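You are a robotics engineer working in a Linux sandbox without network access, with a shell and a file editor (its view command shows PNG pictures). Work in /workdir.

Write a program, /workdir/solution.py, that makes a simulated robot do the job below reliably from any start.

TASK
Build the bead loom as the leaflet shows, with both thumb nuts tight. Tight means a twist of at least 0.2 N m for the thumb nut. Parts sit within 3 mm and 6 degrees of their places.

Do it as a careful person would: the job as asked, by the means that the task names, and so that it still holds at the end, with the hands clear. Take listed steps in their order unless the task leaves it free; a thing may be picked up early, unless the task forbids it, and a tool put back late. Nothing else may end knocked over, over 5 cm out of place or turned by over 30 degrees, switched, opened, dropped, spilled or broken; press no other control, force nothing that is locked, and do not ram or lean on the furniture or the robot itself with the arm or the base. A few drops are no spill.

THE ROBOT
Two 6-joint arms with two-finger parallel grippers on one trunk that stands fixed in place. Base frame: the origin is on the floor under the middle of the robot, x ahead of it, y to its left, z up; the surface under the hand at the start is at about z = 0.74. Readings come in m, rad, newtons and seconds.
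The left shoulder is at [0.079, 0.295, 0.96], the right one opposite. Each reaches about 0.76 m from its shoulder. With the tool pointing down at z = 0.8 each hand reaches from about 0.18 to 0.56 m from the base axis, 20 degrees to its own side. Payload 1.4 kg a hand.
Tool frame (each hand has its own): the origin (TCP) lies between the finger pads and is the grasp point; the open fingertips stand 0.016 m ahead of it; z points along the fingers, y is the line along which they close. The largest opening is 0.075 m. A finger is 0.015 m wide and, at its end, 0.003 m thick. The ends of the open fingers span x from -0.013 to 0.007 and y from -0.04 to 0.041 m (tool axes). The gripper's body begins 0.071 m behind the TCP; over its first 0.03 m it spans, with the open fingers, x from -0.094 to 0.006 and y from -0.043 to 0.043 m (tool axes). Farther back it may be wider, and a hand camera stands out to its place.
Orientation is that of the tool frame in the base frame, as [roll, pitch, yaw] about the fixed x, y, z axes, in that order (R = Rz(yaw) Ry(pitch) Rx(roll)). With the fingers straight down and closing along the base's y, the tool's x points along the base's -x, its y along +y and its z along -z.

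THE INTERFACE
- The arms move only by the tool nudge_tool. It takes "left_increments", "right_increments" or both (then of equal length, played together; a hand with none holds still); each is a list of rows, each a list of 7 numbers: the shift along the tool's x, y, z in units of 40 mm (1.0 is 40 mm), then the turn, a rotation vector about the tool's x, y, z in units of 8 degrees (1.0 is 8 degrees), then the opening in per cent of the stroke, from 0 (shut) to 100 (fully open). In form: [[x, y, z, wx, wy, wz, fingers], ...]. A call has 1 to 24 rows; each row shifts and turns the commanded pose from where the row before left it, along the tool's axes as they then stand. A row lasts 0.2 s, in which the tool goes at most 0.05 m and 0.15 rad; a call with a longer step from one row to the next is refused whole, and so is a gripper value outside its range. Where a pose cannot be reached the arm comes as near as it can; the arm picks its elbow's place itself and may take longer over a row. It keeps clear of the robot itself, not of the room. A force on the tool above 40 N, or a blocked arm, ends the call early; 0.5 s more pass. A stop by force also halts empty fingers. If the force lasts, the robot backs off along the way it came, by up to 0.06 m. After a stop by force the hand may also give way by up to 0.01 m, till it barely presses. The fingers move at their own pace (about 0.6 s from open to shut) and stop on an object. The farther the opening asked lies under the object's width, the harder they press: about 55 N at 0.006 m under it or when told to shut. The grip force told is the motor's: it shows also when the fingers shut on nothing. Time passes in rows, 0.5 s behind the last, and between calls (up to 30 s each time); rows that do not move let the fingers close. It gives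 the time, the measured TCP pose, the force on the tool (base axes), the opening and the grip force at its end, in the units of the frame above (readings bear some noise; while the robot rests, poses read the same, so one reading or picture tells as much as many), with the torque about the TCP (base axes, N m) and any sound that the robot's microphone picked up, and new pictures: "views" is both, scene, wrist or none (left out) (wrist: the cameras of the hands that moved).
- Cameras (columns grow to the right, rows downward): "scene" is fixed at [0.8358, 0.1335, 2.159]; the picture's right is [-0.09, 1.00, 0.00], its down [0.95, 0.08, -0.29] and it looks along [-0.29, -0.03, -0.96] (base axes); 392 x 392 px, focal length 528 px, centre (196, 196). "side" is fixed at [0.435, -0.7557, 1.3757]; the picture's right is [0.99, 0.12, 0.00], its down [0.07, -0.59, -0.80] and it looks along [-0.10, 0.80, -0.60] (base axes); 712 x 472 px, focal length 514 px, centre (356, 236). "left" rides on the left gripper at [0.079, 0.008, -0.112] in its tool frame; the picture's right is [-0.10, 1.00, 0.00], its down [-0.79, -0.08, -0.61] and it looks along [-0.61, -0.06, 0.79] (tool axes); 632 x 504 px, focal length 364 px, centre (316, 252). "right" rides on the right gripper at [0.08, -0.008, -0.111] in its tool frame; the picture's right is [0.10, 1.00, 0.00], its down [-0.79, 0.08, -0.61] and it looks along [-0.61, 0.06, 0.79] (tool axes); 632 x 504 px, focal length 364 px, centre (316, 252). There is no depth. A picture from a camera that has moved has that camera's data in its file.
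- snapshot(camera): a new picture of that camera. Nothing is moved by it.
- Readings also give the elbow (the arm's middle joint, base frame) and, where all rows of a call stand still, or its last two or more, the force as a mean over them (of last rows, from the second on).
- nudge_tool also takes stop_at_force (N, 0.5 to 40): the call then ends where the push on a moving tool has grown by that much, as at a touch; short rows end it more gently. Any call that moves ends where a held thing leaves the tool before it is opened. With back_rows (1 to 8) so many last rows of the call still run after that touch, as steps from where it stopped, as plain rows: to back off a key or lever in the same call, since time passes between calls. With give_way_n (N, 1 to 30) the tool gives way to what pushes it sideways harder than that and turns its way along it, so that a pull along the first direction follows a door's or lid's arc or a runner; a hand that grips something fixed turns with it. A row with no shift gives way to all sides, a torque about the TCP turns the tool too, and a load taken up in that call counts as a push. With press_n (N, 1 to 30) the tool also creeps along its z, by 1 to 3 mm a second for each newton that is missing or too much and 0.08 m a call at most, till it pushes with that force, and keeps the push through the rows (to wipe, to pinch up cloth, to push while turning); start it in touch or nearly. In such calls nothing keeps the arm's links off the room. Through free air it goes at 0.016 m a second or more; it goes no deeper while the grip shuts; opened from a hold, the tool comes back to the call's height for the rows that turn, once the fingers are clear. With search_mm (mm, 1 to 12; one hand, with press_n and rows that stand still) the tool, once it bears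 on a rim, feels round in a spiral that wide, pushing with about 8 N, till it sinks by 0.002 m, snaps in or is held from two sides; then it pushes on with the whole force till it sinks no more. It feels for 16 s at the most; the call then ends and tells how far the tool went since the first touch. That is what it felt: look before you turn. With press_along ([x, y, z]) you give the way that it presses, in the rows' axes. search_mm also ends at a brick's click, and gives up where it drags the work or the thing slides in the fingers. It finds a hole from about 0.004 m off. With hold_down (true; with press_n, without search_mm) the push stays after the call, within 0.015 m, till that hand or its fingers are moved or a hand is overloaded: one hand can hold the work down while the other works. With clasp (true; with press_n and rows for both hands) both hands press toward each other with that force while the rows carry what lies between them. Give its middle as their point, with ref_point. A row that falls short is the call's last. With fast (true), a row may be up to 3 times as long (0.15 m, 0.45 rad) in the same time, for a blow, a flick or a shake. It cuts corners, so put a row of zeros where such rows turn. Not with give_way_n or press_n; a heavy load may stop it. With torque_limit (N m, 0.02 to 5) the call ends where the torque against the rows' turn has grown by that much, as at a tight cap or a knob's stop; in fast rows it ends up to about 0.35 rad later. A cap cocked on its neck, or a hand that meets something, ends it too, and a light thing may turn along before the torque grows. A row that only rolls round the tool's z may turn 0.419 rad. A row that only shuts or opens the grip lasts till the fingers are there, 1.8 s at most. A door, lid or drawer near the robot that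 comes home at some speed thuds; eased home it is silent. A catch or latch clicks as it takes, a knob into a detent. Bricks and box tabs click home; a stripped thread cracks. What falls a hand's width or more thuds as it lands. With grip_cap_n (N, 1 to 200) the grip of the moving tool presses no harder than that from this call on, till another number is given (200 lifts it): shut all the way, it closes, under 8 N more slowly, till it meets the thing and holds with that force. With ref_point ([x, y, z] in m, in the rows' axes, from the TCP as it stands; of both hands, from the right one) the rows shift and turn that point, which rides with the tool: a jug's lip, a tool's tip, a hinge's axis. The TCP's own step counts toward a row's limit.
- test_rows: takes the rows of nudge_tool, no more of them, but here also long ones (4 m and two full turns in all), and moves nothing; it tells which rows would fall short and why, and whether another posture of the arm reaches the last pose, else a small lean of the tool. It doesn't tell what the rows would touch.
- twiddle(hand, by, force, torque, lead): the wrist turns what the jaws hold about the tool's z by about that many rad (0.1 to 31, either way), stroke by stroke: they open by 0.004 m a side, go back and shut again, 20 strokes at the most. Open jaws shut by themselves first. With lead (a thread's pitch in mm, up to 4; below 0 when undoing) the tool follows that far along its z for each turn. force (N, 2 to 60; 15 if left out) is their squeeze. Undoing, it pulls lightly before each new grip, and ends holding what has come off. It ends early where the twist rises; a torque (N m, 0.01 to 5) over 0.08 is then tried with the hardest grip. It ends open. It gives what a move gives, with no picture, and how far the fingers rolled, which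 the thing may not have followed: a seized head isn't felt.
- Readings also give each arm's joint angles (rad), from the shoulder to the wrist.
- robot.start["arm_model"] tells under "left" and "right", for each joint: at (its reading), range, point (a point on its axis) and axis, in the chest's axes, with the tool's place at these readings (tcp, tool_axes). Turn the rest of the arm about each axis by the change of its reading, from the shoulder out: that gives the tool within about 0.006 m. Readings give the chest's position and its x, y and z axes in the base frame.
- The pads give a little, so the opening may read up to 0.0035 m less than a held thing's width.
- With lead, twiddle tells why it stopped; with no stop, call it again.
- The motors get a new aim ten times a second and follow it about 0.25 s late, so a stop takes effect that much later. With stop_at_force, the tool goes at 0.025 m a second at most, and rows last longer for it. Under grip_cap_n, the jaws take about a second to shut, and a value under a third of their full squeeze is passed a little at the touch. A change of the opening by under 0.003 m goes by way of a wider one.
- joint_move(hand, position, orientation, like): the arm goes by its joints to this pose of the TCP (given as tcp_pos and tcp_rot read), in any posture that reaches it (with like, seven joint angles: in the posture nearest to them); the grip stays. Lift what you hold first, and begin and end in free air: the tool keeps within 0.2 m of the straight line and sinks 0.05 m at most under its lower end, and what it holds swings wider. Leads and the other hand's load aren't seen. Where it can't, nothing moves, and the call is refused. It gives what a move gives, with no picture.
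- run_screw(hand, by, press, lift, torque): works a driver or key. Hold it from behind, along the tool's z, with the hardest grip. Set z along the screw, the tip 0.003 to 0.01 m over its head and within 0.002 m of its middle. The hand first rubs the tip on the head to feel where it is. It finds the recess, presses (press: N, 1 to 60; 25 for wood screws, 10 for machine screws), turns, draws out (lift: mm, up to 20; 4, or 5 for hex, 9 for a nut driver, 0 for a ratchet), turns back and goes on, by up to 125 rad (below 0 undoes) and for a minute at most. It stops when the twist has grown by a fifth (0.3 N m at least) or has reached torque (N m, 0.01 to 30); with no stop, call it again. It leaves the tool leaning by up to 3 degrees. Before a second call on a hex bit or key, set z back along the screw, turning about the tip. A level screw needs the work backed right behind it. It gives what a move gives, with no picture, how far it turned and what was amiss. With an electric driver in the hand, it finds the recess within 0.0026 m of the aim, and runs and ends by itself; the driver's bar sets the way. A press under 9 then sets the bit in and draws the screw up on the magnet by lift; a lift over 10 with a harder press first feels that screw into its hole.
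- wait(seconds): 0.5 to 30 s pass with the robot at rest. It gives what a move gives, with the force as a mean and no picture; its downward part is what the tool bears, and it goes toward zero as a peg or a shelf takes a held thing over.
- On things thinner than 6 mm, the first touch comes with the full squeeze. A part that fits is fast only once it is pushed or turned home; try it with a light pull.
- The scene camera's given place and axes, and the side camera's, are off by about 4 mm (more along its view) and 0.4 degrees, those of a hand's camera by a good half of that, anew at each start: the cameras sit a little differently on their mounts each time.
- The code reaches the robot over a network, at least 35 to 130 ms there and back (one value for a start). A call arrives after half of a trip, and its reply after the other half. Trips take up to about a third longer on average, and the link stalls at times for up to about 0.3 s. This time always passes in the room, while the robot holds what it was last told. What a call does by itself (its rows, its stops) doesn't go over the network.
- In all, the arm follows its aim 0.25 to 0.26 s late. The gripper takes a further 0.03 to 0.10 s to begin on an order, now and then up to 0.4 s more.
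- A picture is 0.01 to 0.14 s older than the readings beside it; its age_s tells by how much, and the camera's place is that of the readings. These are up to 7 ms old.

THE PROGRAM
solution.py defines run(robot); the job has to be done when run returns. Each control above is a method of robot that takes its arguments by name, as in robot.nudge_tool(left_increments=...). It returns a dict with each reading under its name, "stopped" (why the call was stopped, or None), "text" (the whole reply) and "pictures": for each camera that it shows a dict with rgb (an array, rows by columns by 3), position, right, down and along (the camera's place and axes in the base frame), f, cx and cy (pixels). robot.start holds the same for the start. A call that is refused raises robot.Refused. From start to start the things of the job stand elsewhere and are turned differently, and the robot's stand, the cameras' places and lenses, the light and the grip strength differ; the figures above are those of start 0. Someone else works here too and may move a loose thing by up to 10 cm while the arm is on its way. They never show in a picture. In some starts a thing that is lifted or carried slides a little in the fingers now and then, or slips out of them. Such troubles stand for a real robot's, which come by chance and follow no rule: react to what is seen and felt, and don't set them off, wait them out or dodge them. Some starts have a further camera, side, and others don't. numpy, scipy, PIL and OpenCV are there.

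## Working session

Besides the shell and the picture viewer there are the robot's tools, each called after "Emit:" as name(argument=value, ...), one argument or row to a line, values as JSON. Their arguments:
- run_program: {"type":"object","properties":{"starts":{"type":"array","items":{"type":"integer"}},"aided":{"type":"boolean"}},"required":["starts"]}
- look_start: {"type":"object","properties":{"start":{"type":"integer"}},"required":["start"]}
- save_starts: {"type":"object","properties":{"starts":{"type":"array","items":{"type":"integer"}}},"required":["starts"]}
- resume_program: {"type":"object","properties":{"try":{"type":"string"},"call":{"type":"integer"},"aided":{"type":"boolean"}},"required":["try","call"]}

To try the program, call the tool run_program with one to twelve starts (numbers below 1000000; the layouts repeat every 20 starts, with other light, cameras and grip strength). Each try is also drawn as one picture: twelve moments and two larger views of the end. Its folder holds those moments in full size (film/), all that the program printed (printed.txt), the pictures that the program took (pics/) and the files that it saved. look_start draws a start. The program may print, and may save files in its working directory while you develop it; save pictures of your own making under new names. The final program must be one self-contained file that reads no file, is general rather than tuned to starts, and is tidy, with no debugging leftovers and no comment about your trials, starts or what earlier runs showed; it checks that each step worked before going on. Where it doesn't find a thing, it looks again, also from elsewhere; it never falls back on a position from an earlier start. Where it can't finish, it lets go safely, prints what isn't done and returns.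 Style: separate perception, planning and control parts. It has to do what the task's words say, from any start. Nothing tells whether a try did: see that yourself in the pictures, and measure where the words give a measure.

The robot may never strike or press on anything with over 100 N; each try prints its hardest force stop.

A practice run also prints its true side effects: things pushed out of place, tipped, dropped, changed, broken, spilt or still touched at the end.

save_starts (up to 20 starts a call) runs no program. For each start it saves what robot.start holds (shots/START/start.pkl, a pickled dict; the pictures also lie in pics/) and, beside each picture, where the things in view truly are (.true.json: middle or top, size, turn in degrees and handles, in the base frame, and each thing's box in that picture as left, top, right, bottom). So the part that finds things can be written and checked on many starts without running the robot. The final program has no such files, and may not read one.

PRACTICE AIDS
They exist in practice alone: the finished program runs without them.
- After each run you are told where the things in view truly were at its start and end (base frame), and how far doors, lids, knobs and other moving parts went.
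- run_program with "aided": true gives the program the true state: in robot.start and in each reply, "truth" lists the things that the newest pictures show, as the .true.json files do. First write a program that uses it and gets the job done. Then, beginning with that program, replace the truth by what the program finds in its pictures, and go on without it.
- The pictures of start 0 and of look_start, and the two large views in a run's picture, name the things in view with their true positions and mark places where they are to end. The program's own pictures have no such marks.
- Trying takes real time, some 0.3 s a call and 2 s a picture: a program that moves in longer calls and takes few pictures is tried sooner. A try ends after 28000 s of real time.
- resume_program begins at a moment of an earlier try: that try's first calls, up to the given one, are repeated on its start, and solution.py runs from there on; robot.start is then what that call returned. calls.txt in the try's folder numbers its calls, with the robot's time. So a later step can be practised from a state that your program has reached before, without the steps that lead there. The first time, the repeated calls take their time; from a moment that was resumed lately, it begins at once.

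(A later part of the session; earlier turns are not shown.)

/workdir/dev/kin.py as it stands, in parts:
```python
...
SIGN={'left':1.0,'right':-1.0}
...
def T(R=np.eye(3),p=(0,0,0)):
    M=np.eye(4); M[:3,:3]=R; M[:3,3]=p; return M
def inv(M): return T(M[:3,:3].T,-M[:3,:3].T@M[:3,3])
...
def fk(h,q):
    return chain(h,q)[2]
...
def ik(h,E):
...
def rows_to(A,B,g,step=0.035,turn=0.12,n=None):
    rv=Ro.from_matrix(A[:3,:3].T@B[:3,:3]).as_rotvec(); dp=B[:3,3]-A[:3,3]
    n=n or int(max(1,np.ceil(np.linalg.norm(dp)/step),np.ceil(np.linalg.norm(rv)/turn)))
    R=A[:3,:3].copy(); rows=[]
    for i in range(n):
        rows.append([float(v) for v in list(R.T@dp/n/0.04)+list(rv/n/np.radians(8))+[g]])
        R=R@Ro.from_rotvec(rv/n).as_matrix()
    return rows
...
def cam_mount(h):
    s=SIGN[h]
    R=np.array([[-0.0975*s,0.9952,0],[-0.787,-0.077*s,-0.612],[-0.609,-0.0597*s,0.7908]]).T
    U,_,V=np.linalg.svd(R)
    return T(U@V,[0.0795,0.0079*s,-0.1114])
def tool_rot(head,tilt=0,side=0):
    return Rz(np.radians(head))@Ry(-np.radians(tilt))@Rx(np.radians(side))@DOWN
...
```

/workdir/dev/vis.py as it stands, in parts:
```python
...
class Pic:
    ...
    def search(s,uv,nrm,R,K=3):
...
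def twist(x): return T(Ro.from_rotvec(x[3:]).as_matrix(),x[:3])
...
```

```bash
mkdir -p /workdir/src; cd /workdir/src; cat > p0_geometry.py <<'E'
"""Builds the bead loom of the leaflet with two soft arms, guided by their hand cameras.

Lengths are in millimetres and angles in radians, unless degrees are named. A pose is a 4 x 4
matrix; a twist is a shift followed by a rotation vector.
"""
import itertools
from collections import namedtuple
from dataclasses import dataclass, field

import cv2
import numpy as np
from scipy.linalg import block_diag
from scipy.spatial import ConvexHull
from scipy.spatial.transform import Rotation

# ==================================================================================================
# Geometry and kinematics
# ==================================================================================================

DEG = np.pi / 180
X, Y, Z = np.eye(3)
SAME = np.eye(4)
DOWN = np.diag([-1.0, 1, -1, 1])
TABLE = 740.0
SIDES = {"left": 1, "right": -1}
JOINT_LOW = np.array([-2.583, -1.535, 0.035, -1.535, 0.035, -2.059])
JOINT_HIGH = np.array([3.019, 2.059, 3.054, 1.535, 3.106, 2.059])
UPPER_ARM, FOREARM, WRIST, FLANGE = 264.0, (245.0, 60.0), 74.0, np.array([44.0, 0, 166.3])
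FULL_OPENING = 75.0


def pose_of(rotation, position):
    pose = np.eye(4)
    pose[:3, :3], pose[:3, 3] = rotation, position
    return pose


def shift(x=0.0, y=0.0, z=0.0):
    return pose_of(np.eye(3), (x, y, z))


def turn(axis, angle):
    return pose_of(cv2.Rodrigues(axis * float(angle))[0], 0)


def inverse(pose):
    return pose_of(pose[:3, :3].T, -pose[:3, 3] @ pose[:3, :3])


def from_twist(twist):
    return pose_of(cv2.Rodrigues(np.array(twist[3:], float))[0], twist[:3])


def to_twist(pose):
    return np.r_[pose[:3, 3], Rotation.from_matrix(pose[:3, :3]).as_rotvec()]


def adjoint(pose):
    """The matrix that expresses a twist of the pose's own frame in the outer frame."""
    rotation, (x, y, z) = pose[:3, :3], pose[:3, 3]
    result = np.zeros((6, 6))
    result[:3, :3] = result[3:, 3:] = rotation
    result[:3, 3:] = np.array([[0, -z, y], [z, 0, -x], [-y, x, 0]]) @ rotation
    return result


def carry(pose, points):
    return np.asarray(points, float) @ pose[:3, :3].T + pose[:3, 3]


def norm(vectors):
    return np.linalg.norm(vectors, axis=-1)


def unit(vectors):
    return vectors / np.maximum(norm(vectors), 1e-9)[..., None]


def spread(*sigmas):
    """The covariance of a twist with these deviations, in millimetres and degrees."""
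    return np.diag((np.array(sigmas) * [1, 1, 1, DEG, DEG, DEG]) ** 2)


def aim(heading, tilt):
    """The tool pointing down, with its camera behind it and its tips tilted ahead (degrees)."""
    return turn(Z, heading * DEG) @ turn(Y, -tilt * DEG) @ DOWN


def shoulder(side):
    return np.array([60.0, 300.0 * side, 960.0])


def link_poses(side, q):
    """The frames of the six links and of the tool."""
    steps = [shift(*shoulder(side)) @ turn(Z, -side * q[0]),
             shift(20) @ turn(Y, q[1]),
             shift(z=UPPER_ARM) @ turn(Y, q[2] - np.pi / 2),
             shift(FOREARM[0], 0, FOREARM[1]) @ turn(Y, q[3] - np.pi / 2),
             shift(z=-WRIST) @ turn(X, side * (q[4] - np.pi / 2)),
             turn(Z, side * q[5]),
             DOWN @ shift(*FLANGE)]
    return list(itertools.accumulate(steps, np.matmul))


def tool_pose(side, q):
    return link_poses(side, q)[-1]


def joint_twists(side, links):
    """One column a joint: the twist of the tool about the base origin for a unit turn."""
    axes = [-side * Z, Y, Y, Y, side * X, side * Z]
    return np.array([adjoint(link)[:, 3:] @ axis for link, axis in zip(links, axes)]).T


def joint_angles(side, tools):
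    """The joint angles for one tool pose or a stack of them; NaN where the arm is too short."""
    rotation = tools[..., :3, :3]
    wrist = tools[..., :3, 3] - rotation @ FLANGE - shoulder(side)
    swing = np.arctan2(wrist[..., 1], wrist[..., 0])
    cos, sin = np.cos(swing)[..., None], np.sin(swing)[..., None]
    x, y, z = np.moveaxis(rotation @ DOWN[:3, :3], -2, 0)
    x, y = cos * x + sin * y, cos * y - sin * x
    pitch = np.arctan2(x[..., 2], z[..., 2])
    lean = np.arcsin(np.clip(-y[..., 2], -1, 1))
    roll = np.arctan2(y[..., 0], y[..., 1])
    out = norm(wrist[..., :2]) - 20 + WRIST * np.sin(pitch)
    up = wrist[..., 2] + WRIST * np.cos(pitch)
    forearm = np.hypot(*FOREARM)
    bend = (out ** 2 + up ** 2 - UPPER_ARM ** 2 - forearm ** 2) / (2 * UPPER_ARM * forearm)
    bend = np.arccos(np.where(np.abs(bend) <= 1, bend, np.nan))
    lift = np.arctan2(out, up) - np.arctan2(forearm * np.sin(bend), UPPER_ARM + forearm * np.cos(bend))
    elbow = bend + np.arctan2(FOREARM[1], FOREARM[0])
    return np.stack([-side * swing, lift, elbow, pitch + np.pi - lift - elbow,
                     np.pi / 2 + side * lean, side * roll], axis=-1)


E
cat > p1_shapes.py <<'E'
# ==================================================================================================
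# Shapes of the parts and of the gripper
# ==================================================================================================

class Shape:
    """A model made of edge samples, of rods with view-dependent outlines and of convex solids."""

    def __init__(self, step=3.0, margin=-0.4):
        self.step, self.margin = step, margin
        self.edges = np.zeros((0, 4, 3))  # point, tangent and the normals of both faces
        self.rods = np.zeros((0, 7))      # point on the axis, axis and radius
        self.corners, self.planes = [], []

    def fractions(self, length, least=0):
        count = max(least, int(length / self.step + 0.3))
        return (np.arange(count) + 0.5) / max(count, 1)

    def edge(self, start, end, normal, other_normal):
        start, line = np.array(start, float), np.subtract(end, start)
        new = [[start + line * f, unit(line), normal, other_normal] for f in self.fractions(norm(line))]
        self.edges = np.concatenate([self.edges, np.reshape(new, (-1, 4, 3))])

    def solid(self, corners):
        planes = np.unique(ConvexHull(corners).equations.round(4), axis=0)
        self.corners.append(np.array(corners, float))
        self.planes.append(planes - [0, 0, 0, self.margin])

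    def block(self, *spans, frame=SAME):
        self.solid(carry(frame, list(itertools.product(*spans))))

    def prism(self, outline, levels, frame=SAME):
        """The edges of an anticlockwise outline drawn from one level to another, or only on top."""
        outline = np.array(outline, float)
        sides = unit(np.roll(outline, -1, 0) - outline)
        normals = np.c_[sides[:, 1], -sides[:, 0], 0 * sides[:, 0]] @ frame[:3, :3].T
        rings = [carry(frame, np.c_[outline, np.full(len(outline), level)]) for level in levels]
        for i, normal in enumerate(normals):
            for ring, way in zip(rings[::-1], (1, -1)):
                self.edge(ring[i], ring[(i + 1) % len(ring)], normal, way * frame[:3, 2])
            self.edge(rings[0][i], rings[-1][i], normals[i - 1], normal)

    def box(self, xs, ys, zs):
        self.prism(rectangle(xs, ys), zs)
        self.block(xs, ys, zs)

    def lathe(self, profile, rings, frame=SAME):
        """A (radius, height) profile turned about z, with edges at the listed profile points."""
        profile, axis = np.array(profile, float), frame[:3, 2]
        sides = np.diff(profile, axis=0)
        normals = unit(np.c_[sides[:, 1], -sides[:, 0]])
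        for i in rings:
            for angle in 2 * np.pi * self.fractions(2 * np.pi * profile[i, 0], 10):
                plane = np.array([frame[:3, :2] @ [np.cos(angle), np.sin(angle)], axis])
                new = [frame[:3, 3] + profile[i] @ plane, np.cross(axis, plane[0]), *normals[i - 1:i + 1] @ plane]
                self.edges = np.concatenate([self.edges, [new]])
        for (radius, low), (flare, length) in zip(profile, sides):
            if flare == 0 and length > 0:
                new = [np.r_[carry(frame, Z * (low + length * f)), axis, radius] for f in self.fractions(length)]
                self.rods = np.concatenate([self.rods, np.reshape(new, (-1, 7))])
                self.solid(carry(frame, [(*p, z) for p in circle(radius, 12) for z in (low, low + length)]))

    def seen_from(self, eye):
        """Points, tangents and outward directions (zero off the outline) of the edges facing the eye."""
        points, tangents, first, second = self.edges.transpose(1, 0, 2)
        sight = unit(eye - points)
        facing = np.array([(sight * first).sum(1), (sight * second).sum(1)])
        outward, shown = (first + second) * (facing.min(0) < 0)[:, None], facing.max(0) > 0.03
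        centres, axes, radii = self.rods[:, :3], self.rods[:, 3:6], self.rods[:, 6:]
        sight = eye - centres
        sight -= axes * (sight * axes).sum(1)[:, None]
        near = np.minimum(radii / np.maximum(norm(sight), 1e-6)[:, None], 1)
        flanks = [unit(sight) * near + way * np.cross(axes, unit(sight)) * np.sqrt(1 - near ** 2) for way in (1, -1)]
        return (np.vstack([points[shown]] + [centres + radii * flank for flank in flanks]),
                np.vstack([tangents[shown], axes, axes]), np.vstack([outward[shown]] + flanks))


def rectangle(xs, ys):
    return [(xs[0], ys[0]), (xs[1], ys[0]), (xs[1], ys[1]), (xs[0], ys[1])]


def circle(radius, count):
    return [(radius * np.cos(a), radius * np.sin(a)) for a in np.arange(count) * 2 * np.pi / count]


def about(middle, half):
    return middle - half, middle + half


ALONG_X = turn(Y, np.pi / 2)
MORTISE_X, MORTISE_Y, STUD_X, PEG_X = 125.1, 45.0, 82.0, 24.0
BASE_TOP, STUD_TOP, PEG_TOP = 16.4, 51.2, 47.6
TAIL, TENON, BAR_HEIGHT, NUT_HEIGHT = 12.0, 13.0, 9.3, 13.0


def base_shape():
    shape = Shape(4.0)
    shape.box(about(0, 175), about(0, 63.85), (0, BASE_TOP))
    shape.step = 2.5
    for end in (1, -1):
        for row in (1, -1):
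            shape.prism(rectangle(about(end * MORTISE_X, 20.45), about(row * MORTISE_Y, 6.4))[::-1], [BASE_TOP])
        shape.lathe([(2.9, BASE_TOP), (2.9, STUD_TOP - 1), (1.9, STUD_TOP), (0, STUD_TOP)], [2], shift(end * STUD_X))
        shape.lathe([(3.4, BASE_TOP), (3.4, PEG_TOP - 1.5), (1.9, PEG_TOP), (0, PEG_TOP)], [2], shift(end * PEG_X))
    return shape


def cheek_shape():
    """The origin lies on the shoulder over the middle of the tenon; the tail points along -x."""
    def notch(middle, half, floor, top):
        return [(middle + half + 2, top), (middle + half, top - 2), (middle + half, floor),
                (middle - half, floor), (middle - half, top - 2), (middle - half - 2, top)]

    shape = Shape(2.5)
    outline = [(-57.9, 0), (-20, 0), (-20, -TENON), (20, -TENON), (20, 0), (39.9, 0), (39.9, 47.85),
               *notch(21.1, 4.3, 29.9, 47.85), (-0.1, 47.85), (-0.1, 71.9), *notch(-15, 3.3, 58, 71.9),
               (-29.9, 71.9), (-29.9, 11.8), (-57.9, 11.8)]
    shape.prism(outline, about(0, 5.9), turn(X, np.pi / 2))
    for xs, zs in [((-58, 40), (0, 12)), ((-20, 20), (-TENON, 12)), ((-30, 40), (0, 30)), ((-30, 0), (0, 58)),
                   ((-30, -18.3), (0, 72)), ((-11.7, 0), (0, 72)), ((-30, 16.8), (0, 48)), ((25.4, 40), (0, 48))]:
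        shape.block(xs, about(0, 5.9), zs)
    return shape


def stand_shape():
    shape = Shape()
    shape.box(about(0, 39.9), about(0, 44.9), (0, 15.1))
    return shape


def rest_shape():
    shape = Shape(4.0)
    shape.box(about(0, 41.15), about(0, 47.9), (0, 4.2))
    for end in (1, -1):
        shape.box(about(end * 45.1, 4), about(0, 47.9), (0, 22.2))
    return shape


def roller_shape():
    shape = Shape()
    half = [(11, 37.3), (3.8, 37.3), (3.8, 52.7), (9.8, 52.7), (9.8, 62.1), (0, 62.1)]
    shape.lathe([(r, -z) for r, z in half[::-1]] + half, [1, 2, 5, 6, 9, 10], ALONG_X)
    return shape


def reed_shape():
    shape = Shape(2.5)
    half = [(5.7, 37.2), (2.8, 37.2), (2.8, 54.5), (0, 54.5)]
    shape.lathe([(r, -z) for r, z in half[::-1]] + half, [1, 3, 4, 6], ALONG_X)
    return shape


def bar_shape():
    shape = Shape(2.5)
    shape.box(about(0, 50.9), about(0, 10.95), (0, BAR_HEIGHT))
    shape.lathe([(10, BAR_HEIGHT), (3.4, BAR_HEIGHT), (3.4, 0)], [1])
    return shape


def nut_shape():
    shape = Shape(1.8)
    shape.lathe([(0, 0), (7, 0), (7, 4.2), (12.85, 4.2), (12.85, NUT_HEIGHT), (3.3, NUT_HEIGHT), (3.3, 0)], [3, 4, 5])
    return shape


def spool_shape():
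    shape = Shape(2.0)
    shape.lathe([(0, 0), (16.95, 0), (16.95, 2.6), (16.2, 2.6), (16.2, 32.8), (16.95, 32.8), (16.95, 35.4),
                 (4, 35.4), (4, 0)], [1, 5, 6, 7])
    return shape


LEAFLET_BOARD = shift(z=13) @ turn(Y, -60 * DEG)


def leaflet_shape():
    """The origin lies on the table under the middle of the lower edge; the board leans toward +x."""
    shape = Shape(10.0)
    shape.prism(rectangle((0, 297), about(0, 209)), [0], LEAFLET_BOARD)
    for low in np.arange(-13, 297, 31):
        shape.block((low, low + 31), about(0, 210), (-6, 0), frame=LEAFLET_BOARD)
    return shape


# Sections of a finger along the tool's z: z, its lowest x and its thickness.
FINGER = np.array([(16, -6, 3), (0, -19.5, 5.2), (-10, -28.5, 7.5), (-21, -38.5, 11.5), (-52, -67, 25), (-70, -83, 27)])
FINGER_BACK = 7.0
PALM = ((-96, 10), about(0, 52), (-120, -60))


def finger_shape(side):
    """A finger with its pad in the plane y = 0, a little enlarged, as something that hides others."""
    shape = Shape(margin=1.5)
    for pair in zip(FINGER, FINGER[1:]):
        shape.solid([(x, side * y, z) for z, low, thick in pair for x in (low, FINGER_BACK) for y in (0, thick)])
    return shape


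def palm_shape():
    shape = Shape(margin=1.5)
    shape.block(*PALM)
    return shape


def open_jaws_shape():
    """The outline of the open fingertips as the hand's camera sees it."""
    shape = Shape(1.5)
    outline = [(-27.5, 1.0, -8), (-11, 0.3, 8.5), (-5.5, 0.3, 14.5), (6.5, 0.3, 14.5), (6.5, 2.7, 14.3),
               (6, 5.2, 0), (6, 7.5, -10), (6, 11.5, -21)]
    for side in (1, -1):
        points = (np.array(outline) + [0, FULL_OPENING / 2, 0]) * [1, side, 1]
        for start, end in zip(points, points[1:]):
            shape.edge(start, end, X, X)
    return shape


E
cat > p2_estimate.py <<'E'
# ==================================================================================================
# Perception: one Kalman filter over the arms' errors, the cameras and the parts
# ==================================================================================================

class Filter:
    """The joint covariance of the error terms of all frames."""

    def __init__(self):
        self.frames, self.cov = [], np.zeros((0, 0))

    def add(self, frame, cov):
        self.frames.append(frame)
        self.cov = block_diag(self.cov, cov)
        return slice(len(self.cov) - len(cov), len(self.cov))

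    def loosen(self, frame, cov, keep=1.0):
        """Keeps a share of what is known of the frame's own terms and adds this uncertainty."""
        self.cov[frame.slot] *= keep
        self.cov[:, frame.slot] *= keep
        self.cov[frame.slot, frame.slot] += cov

    def update(self, jacobian, information, pull):
        link = self.cov @ jacobian.T
        gain = link @ np.linalg.inv(np.eye(6) + information @ jacobian @ link)
        self.cov -= gain @ information @ link.T
        self.cov = (self.cov + self.cov.T) / 2
        step = gain @ pull
        for frame in self.frames:
            frame.correct(step[frame.slot])


class Frame:
    """A pose relative to a parent frame (None is the robot's base), with a twist as its error."""

    def __init__(self, estimates, parent, local, cov):
        self.filter, self.parent, self.local = estimates, parent, local
        self.slot = estimates.add(self, cov)

    @property
    def pose(self):
        return self.parent.pose @ self.local if self.parent else self.local

    def jacobian(self):
        """The frame's twist about the base origin for each error term of the filter."""
        result = self.parent.jacobian() if self.parent else np.zeros((6, len(self.filter.cov)))
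        result[:, self.slot] += self.own_jacobian()
        return result

    def own_jacobian(self):
        return adjoint(self.pose)

    def correct(self, step):
        self.local = self.local @ from_twist(step)


class Linkage(Frame):
    """An arm's joints, which differ from their readings by offset, sag under weight and backlash."""

    MASSES = [(1, (0, 0, 132), 1.2), (2, (120, 0, 50), 0.9), (3, (20, 0, -50), 0.45), (4, (0, 0, -30), 0.4),
              (5, (0, 0, -90), 0.7)]

    def __init__(self, estimates, side):
        mount = Frame(estimates, None, SAME, spread(5, 5, 3, 0.1, 0.1, 0.5))
        sigmas = np.r_[[30] * 6, 0, 1, 2.5, 6, 6, 0, [2.5] * 6] / 1000
        super().__init__(estimates, mount, SAME, np.diag(sigmas ** 2))
        self.side = side
        self.terms = np.r_[[0] * 6, 0, 1.3, 3, 7, 7, 0, -2.5, [0] * 5] / 1000
        self.readings = self.drive = np.zeros(6)

    def features(self, q, drive):
        links = link_poses(self.side, q)
        twists, torque = joint_twists(self.side, links), np.zeros(6)
        for link, centre, mass in self.MASSES:
            weight = -9.81e-3 * mass * Z
            torque[:link + 1] += (np.r_[weight, np.cross(carry(links[link], centre), weight)] @ twists)[:link + 1]
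        return np.hstack([np.eye(6), np.diag(torque), np.diag(drive)])

    def read(self, readings, drive):
        """Takes the motors' angles and the way, from -1 to 1, in which each one is driven."""
        self.readings, self.drive = readings, drive
        self.effects = self.features(readings, drive)
        self.correct(0)

    def correct(self, step):
        self.terms = self.terms + step
        self.links = link_poses(self.side, self.readings + self.effects @ self.terms)
        self.local = self.links[-1]

    def own_jacobian(self):
        return adjoint(self.parent.pose) @ joint_twists(self.side, self.links) @ self.effects

    def true_angles(self, tools):
        return joint_angles(self.side, inverse(self.parent.pose) @ tools)

    def readings_at(self, tool, drive=np.zeros(6)):
        q = self.true_angles(tool)
        return q - self.features(q - self.terms[:6], drive) @ self.terms if np.isfinite(q).all() else q


class Hand(Frame):
    """The true tool frame: the linkage's, plus a small error that changes as the arm moves."""

    WANDER = spread(0.7, 0.7, 0.7, 0.2, 0.2, 0.2)
    FINGERS, PALM, JAWS = {side: finger_shape(side) for side in (1, -1)}, palm_shape(), open_jaws_shape()

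    def __init__(self, estimates, name):
        side = SIDES[name]
        super().__init__(estimates, Linkage(estimates, side), SAME, self.WANDER)
        mount = shift(79.5, 7.9 * side, -111.4) @ turn(Z, (90 + 5.6 * side) * DEG) @ turn(X, -37.74 * DEG)
        self.camera = Frame(estimates, self, mount, spread(2.5, 2.5, 3.5, 0.3, 0.3, 0.3))
        self.name, self.side, self.width = name, side, FULL_OPENING

    def read(self, readings, drive, width):
        keep = 0.9 * np.exp(-norm(readings - self.parent.readings) / 0.4)
        self.local = from_twist(keep * to_twist(self.local))
        self.filter.loosen(self, self.WANDER * (1 - keep ** 2), keep)
        self.parent.read(readings, drive)
        self.width = width

    def readings_at(self, tool, drive=np.zeros(6)):
        """The motor angles at which the tool truly has this pose."""
        return self.parent.readings_at(tool @ inverse(self.local), drive)

    def parts(self):
        """The gripper's shapes with their poses."""
        pose = self.pose
        fingers = [(shape, pose @ shift(y=side * self.width / 2)) for side, shape in self.FINGERS.items()]
        return fingers + [(self.PALM, pose)]


E
cat > p3_view.py <<'E'
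Samples = namedtuple("Samples", "pixels normals outline motion")
Match = namedtuple("Match", "score count twist information pull")


class View:
    """One picture, in which shapes are fitted to edges."""

    STRONG = 14.0

    def __init__(self, picture, camera):
        self.camera, self.focal = camera, picture["f"]
        self.centre = np.array([picture["cx"], picture["cy"]]) - 0.5
        self.image = cv2.GaussianBlur(picture["rgb"].astype(np.float32), (0, 0), 0.6)
        self.size = np.array(self.image.shape[1::-1])
        self.directions = self.edge_directions()
        self.random = np.random.default_rng(0)

    def edge_directions(self):
        """Cosine and sine of twice the direction of the colour gradient, scaled by its strength."""
        dx, dy = (cv2.Sobel(self.image, -1, *order, scale=0.125) for order in ((1, 0), (0, 1)))
        xx, yy, xy = (np.einsum("ijk,ijk->ij", a, b) for a, b in ((dx, dx), (dy, dy), (dx, dy)))
        doubled = np.dstack([xx - yy, 2 * xy]) / (xx + yy + (self.STRONG / 2) ** 2)[..., None]
        return cv2.GaussianBlur(doubled, (0, 0), 1.5)

    def project(self, points):
        return points[..., :2] / np.maximum(points[..., 2:], 1.0) * self.focal + self.centre

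    def inside(self, pixels, border=4):
        return ((pixels > border) & (pixels < self.size - 1 - border)).all(-1)

    @staticmethod
    def lookup(image, pixels, border=cv2.BORDER_REPLICATE):
        return cv2.remap(image, pixels.astype(np.float32), None, cv2.INTER_LINEAR, borderMode=border)

    @staticmethod
    def hidden(points, solids):
        """Tells for points in the camera's frame whether one of the convex solids is in the way."""
        if not solids or not len(points):
            return np.zeros(len(points), bool)
        planes, starts = np.vstack(solids), np.cumsum([0] + [len(solid) for solid in solids[:-1]])
        slope = points @ planes[:, :3].T + 1e-9
        crossing = -planes[:, 3] / slope
        enters = np.maximum.reduceat(np.where(slope < 0, crossing, 0), starts, axis=1)
        leaves = np.minimum.reduceat(np.where(slope > 0, crossing, 1), starts, axis=1)
        return (np.maximum(enters, 0) < np.minimum(leaves, 1)).any(1)

    def samples(self, shape, pose, others):
        """The visible edge samples of a shape at a pose in the camera's frame."""
        own, tangents, outward = shape.seen_from(inverse(pose)[:3, 3])
        points, rotation = carry(pose, own), pose[:3, :3]
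        pixels = self.project(points)
        along = self.project(points + tangents @ rotation.T) - pixels
        kept = np.flatnonzero(self.inside(pixels) & (norm(along) * points[:, 2] > 0.25 * self.focal))
        kept = kept[::max(1, int(2.0 * pose[2, 3] / (self.focal * shape.step)))]
        back = inverse(pose)
        kept = kept[~self.hidden(points[kept], others + [planes @ back for planes in shape.planes])]
        own, points, pixels = own[kept], points[kept], pixels[kept]
        normals = unit(along[kept, ::-1] * [-1, 1])
        lens = np.zeros((len(kept), 2, 3))
        lens[:, :, :2], lens[:, :, 2] = np.eye(2), -points[:, :2] / points[:, 2:]
        lens = lens @ rotation * (self.focal / points[:, 2, None, None])
        outline = np.sign(np.einsum("ni,nij,nj->n", normals, lens, outward[kept]))
        return Samples(pixels, normals, outline, np.concatenate([lens, np.cross(own[:, None], lens)], axis=2))

    def edges_near(self, samples, radius):
        """Offsets along the normals, and weights, of the three strongest edges by each sample."""
        steps = np.arange(-radius - 1, radius + 1.1, 0.5)
        line = samples.pixels[:, None] + steps[:, None] * samples.normals[:, None]
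        across = (samples.normals[:, ::-1] * [-1, 1])[:, None]
        profile = sum(self.lookup(self.image, line + k * across) for k in (-1.3, 0, 1.3)) / 3
        slope = norm(profile[:, 2:] - profile[:, :-2])
        before, here, after = slope[:, :-2], slope[:, 1:-1], slope[:, 2:]
        peaks = here * ((here > before) & (here >= after))
        best = np.argsort(-peaks, axis=1)[:, :3]
        before, here, after, peaks = (np.take_along_axis(a, best, 1) for a in (before, here, after, peaks))
        fraction = np.clip(0.5 * (before - after) / np.minimum(before - 2 * here + after, -1e-6), -1, 1)
        return steps[2:-2][best] + 0.5 * fraction, np.clip((peaks - 2) / (self.STRONG - 2), 0, 1)

    def guesses(self, samples, prior, count=2):
        """Twists within the prior that lay the samples on edges of like direction, by random search."""
        values, axes = np.linalg.eigh(prior)
        root = axes * np.sqrt(np.maximum(values, 0))
        stride = 1 + len(samples.pixels) // 120
        pixels, normals, motion = samples.pixels[::stride], samples.normals[::stride], samples.motion[::stride] @ root
        doubled = np.c_[normals[:, 0] ** 2 - normals[:, 1] ** 2, 2 * normals.prod(1)]
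        reach = np.sqrt((motion ** 2).sum((1, 2)).mean())
        if reach < 2:
            return [np.zeros(6)]

        def merit(draws):
            spots = pixels + (draws @ motion.reshape(-1, 6).T).reshape(len(draws), -1, 2)
            found = self.lookup(self.directions, spots, cv2.BORDER_CONSTANT)
            return found.reshape(len(draws), -1) @ doubled.ravel() / len(pixels) - 0.004 * (draws ** 2).sum(1)

        draws = self.random.normal(size=(int(np.clip(12 * reach ** 2, 300, 6000)), 6)) * 1.3
        draws[0] = 0
        draws = draws[np.argsort(-merit(draws))[:12]]
        for scatter in (5, 3, 1.5):
            tries = draws[:, None] + self.random.normal(size=(len(draws), 60, 6)) * min(1, scatter / reach)
            tries[:, 0] = draws
            merits = merit(tries.reshape(-1, 6)).reshape(len(draws), -1)
            draws = tries[np.arange(len(draws)), merits.argmax(1)][np.argsort(-merits.max(1))]
        chosen = []
        for draw in draws:
            if all(norm(motion @ (draw - other)).mean() > 3 for other in chosen):
                chosen.append(draw)
        return [root @ draw for draw in chosen[:count]]

    def refine(self, shape, pose, others, prior, twist):
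        """Pulls the shape onto the edges. A seventh term takes up outlines that look too wide or narrow."""
        prior, state = block_diag(prior, 0.3 ** 2), np.r_[twist, 0]
        for radius, widths in ((6, (2.5, 2.0, 1.5, 1.2)), (3, (1.2, 0.9, 0.9))):
            samples = self.samples(shape, pose @ from_twist(state[:6]), others)
            if len(samples.pixels) < 12:
                return None
            offsets, weights = self.edges_near(samples, radius)
            jacobian = np.c_[np.einsum("ni,nij->nj", samples.normals, samples.motion), samples.outline]
            offsets += (jacobian[:, :6] @ state[:6])[:, None]
            for width in widths:
                likely = weights * np.exp(-0.5 * ((offsets - (jacobian @ state)[:, None]) / width) ** 2)
                rows, best = np.arange(len(likely)), likely.argmax(1)
                weight = likely[rows, best] / (likely.sum(1) + 0.05) * weights[rows, best] / width ** 2
                information = jacobian.T @ (jacobian * weight[:, None])
                pull = jacobian.T @ (weight * offsets[rows, best])
                state = prior @ np.linalg.solve(np.eye(7) + information @ prior, pull)
        share = information[:6, 6] / (information[6, 6] + 1 / prior[6, 6])
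        return Match(likely.max(1).mean(), len(likely), state[:6],
                     information[:6, :6] - np.outer(share, information[6, :6]), pull[:6] - share * pull[6])

    def match(self, shape, pose, others, prior):
        """The best fit of a shape near a pose in the camera's frame, or None if too little of it shows."""
        samples = self.samples(shape, pose, others)
        if len(samples.pixels) < 12:
            return None
        matches = [self.refine(shape, pose, others, prior, twist) for twist in self.guesses(samples, prior)]
        return max(filter(None, matches), key=lambda match: match.score, default=None)


E
cd ..; cat > dev/collect.py <<'E'
import sys,pickle
sys.path.insert(0,'/workdir/dev')
from vis import *
def run(robot):
    r=robot.start; log=[]; qc={}
    def jm(h,B):
        nonlocal r
        r=robot.joint_move(hand=h,position=list(map(float,B[:3,3])),orientation=list(map(float,Ro.from_matrix(B[:3,:3]).as_euler('xyz')))); qc[h]=ik(h,B)
    def go(h,B,pic=True):
        nonlocal r
        q=ik(h,B); n=int(np.abs(q-qc[h]).max()/0.09)+1; rows=[]; A=fk(h,qc[h])
        for k in range(1,n+1):
            C=fk(h,qc[h]+(q-qc[h])*k/n); rows+=rows_to(A,C,100,0.049,0.149); A=C
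        rows+=[[0]*6+[100]]*2; qc[h]=q
        while len(rows)>24: robot.nudge_tool(**{h+'_increments':rows[:20]}); rows=rows[20:]
        r=robot.nudge_tool(**{h+'_increments':rows},views='wrist' if pic else 'none')
        if pic: log.append((h,'survey',q,r))
    P=lambda h,x,y,z,hd,t:T(tool_rot(hd*SIGN[h],t),[x/1e3,y*SIGN[h]/1e3,z/1e3])
    for h in sorted(SIGN,key=lambda h:-SIGN[h]*r[h+'_tcp_pos'][1]): jm(h,P(h,230,500,1000,45,0))
    robot.wait(seconds=0.5); x=robot.snapshot(camera='scene'); log.append(('scene','scene',None,{**r,**x}))
    for h in SIGN:
        for v in [(340,130,1010,-10,15),(390,60,990,-60,10),(280,120,1020,-20,-5),(390,230,1000,-25,28),(390,400,1010,5,25),(290,420,1020,15,-3)]: go(h,P(h,*v))
        go(h,P(h,230,500,1000,45,0),False)
    pickle.dump(log,open('log.pkl','wb'))
E
cp dev/collect.py solution.py; cd dev; python -c "
from kin import *
for v in [(230,500,1000,45,0),(340,130,1010,-10,15),(390,60,990,-60,10),(280,120,1020,-20,-5),(390,230,1000,-25,28),(390,400,1010,5,25),(290,420,1020,15,-3)]:
    print(v,ik('left',T(tool_rot(v[3],v[4]),np.array(v[:3])/1e3)).round(2))
exec(open('../src/p0_geometry.py').read())
for s,h in ((1,'left'),(-1,'right')):
    m=shift(79.5, 7.9 * s, -111.4) @ turn(Z, (90 + 5.6 * s) * DEG) @ turn(X, -37.74 * DEG)
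    print(np.abs(m[:3,:3]-cam_mount(h)[:3,:3]).max())
    q=np.array([.3,.4,1.2,.5,1.3,-.7]); print(np.abs(tool_pose(s,q)[:3,3]-fk(h,q)[:3,3]*1000).max(),np.abs(joint_angles(s,tool_pose(s,q))-q).max())
"
```

```text
(230, 500, 1000, 45, 0) [-0.85  0.13  1.6   1.4   1.57 -0.07]
(340, 130, 1010, -10, 15) [0.55 0.15 1.53 1.22 1.66 0.36]
(390, 60, 990, -60, 10) [ 0.64  0.57  1.03  1.38  1.5  -0.4 ]
(280, 120, 1020, -20, -5) [0.63 0.3  1.34 1.59 1.55 0.28]
(390, 230, 1000, -25, 28) [ 0.18 -0.03  1.8   0.89  1.45 -0.23]
(390, 400, 1010, 5, 25) [-0.31  0.05  1.67  1.    1.48 -0.21]
(290, 420, 1020, 15, -3) [-0.44  0.17  1.49  1.53  1.58 -0.18]
0.0001086905463825033
1.1368683772161603e-13 1.1102230246251565e-15
0.0001086905463826282
1.1368683772161603e-13 1.1102230246251565e-15
```

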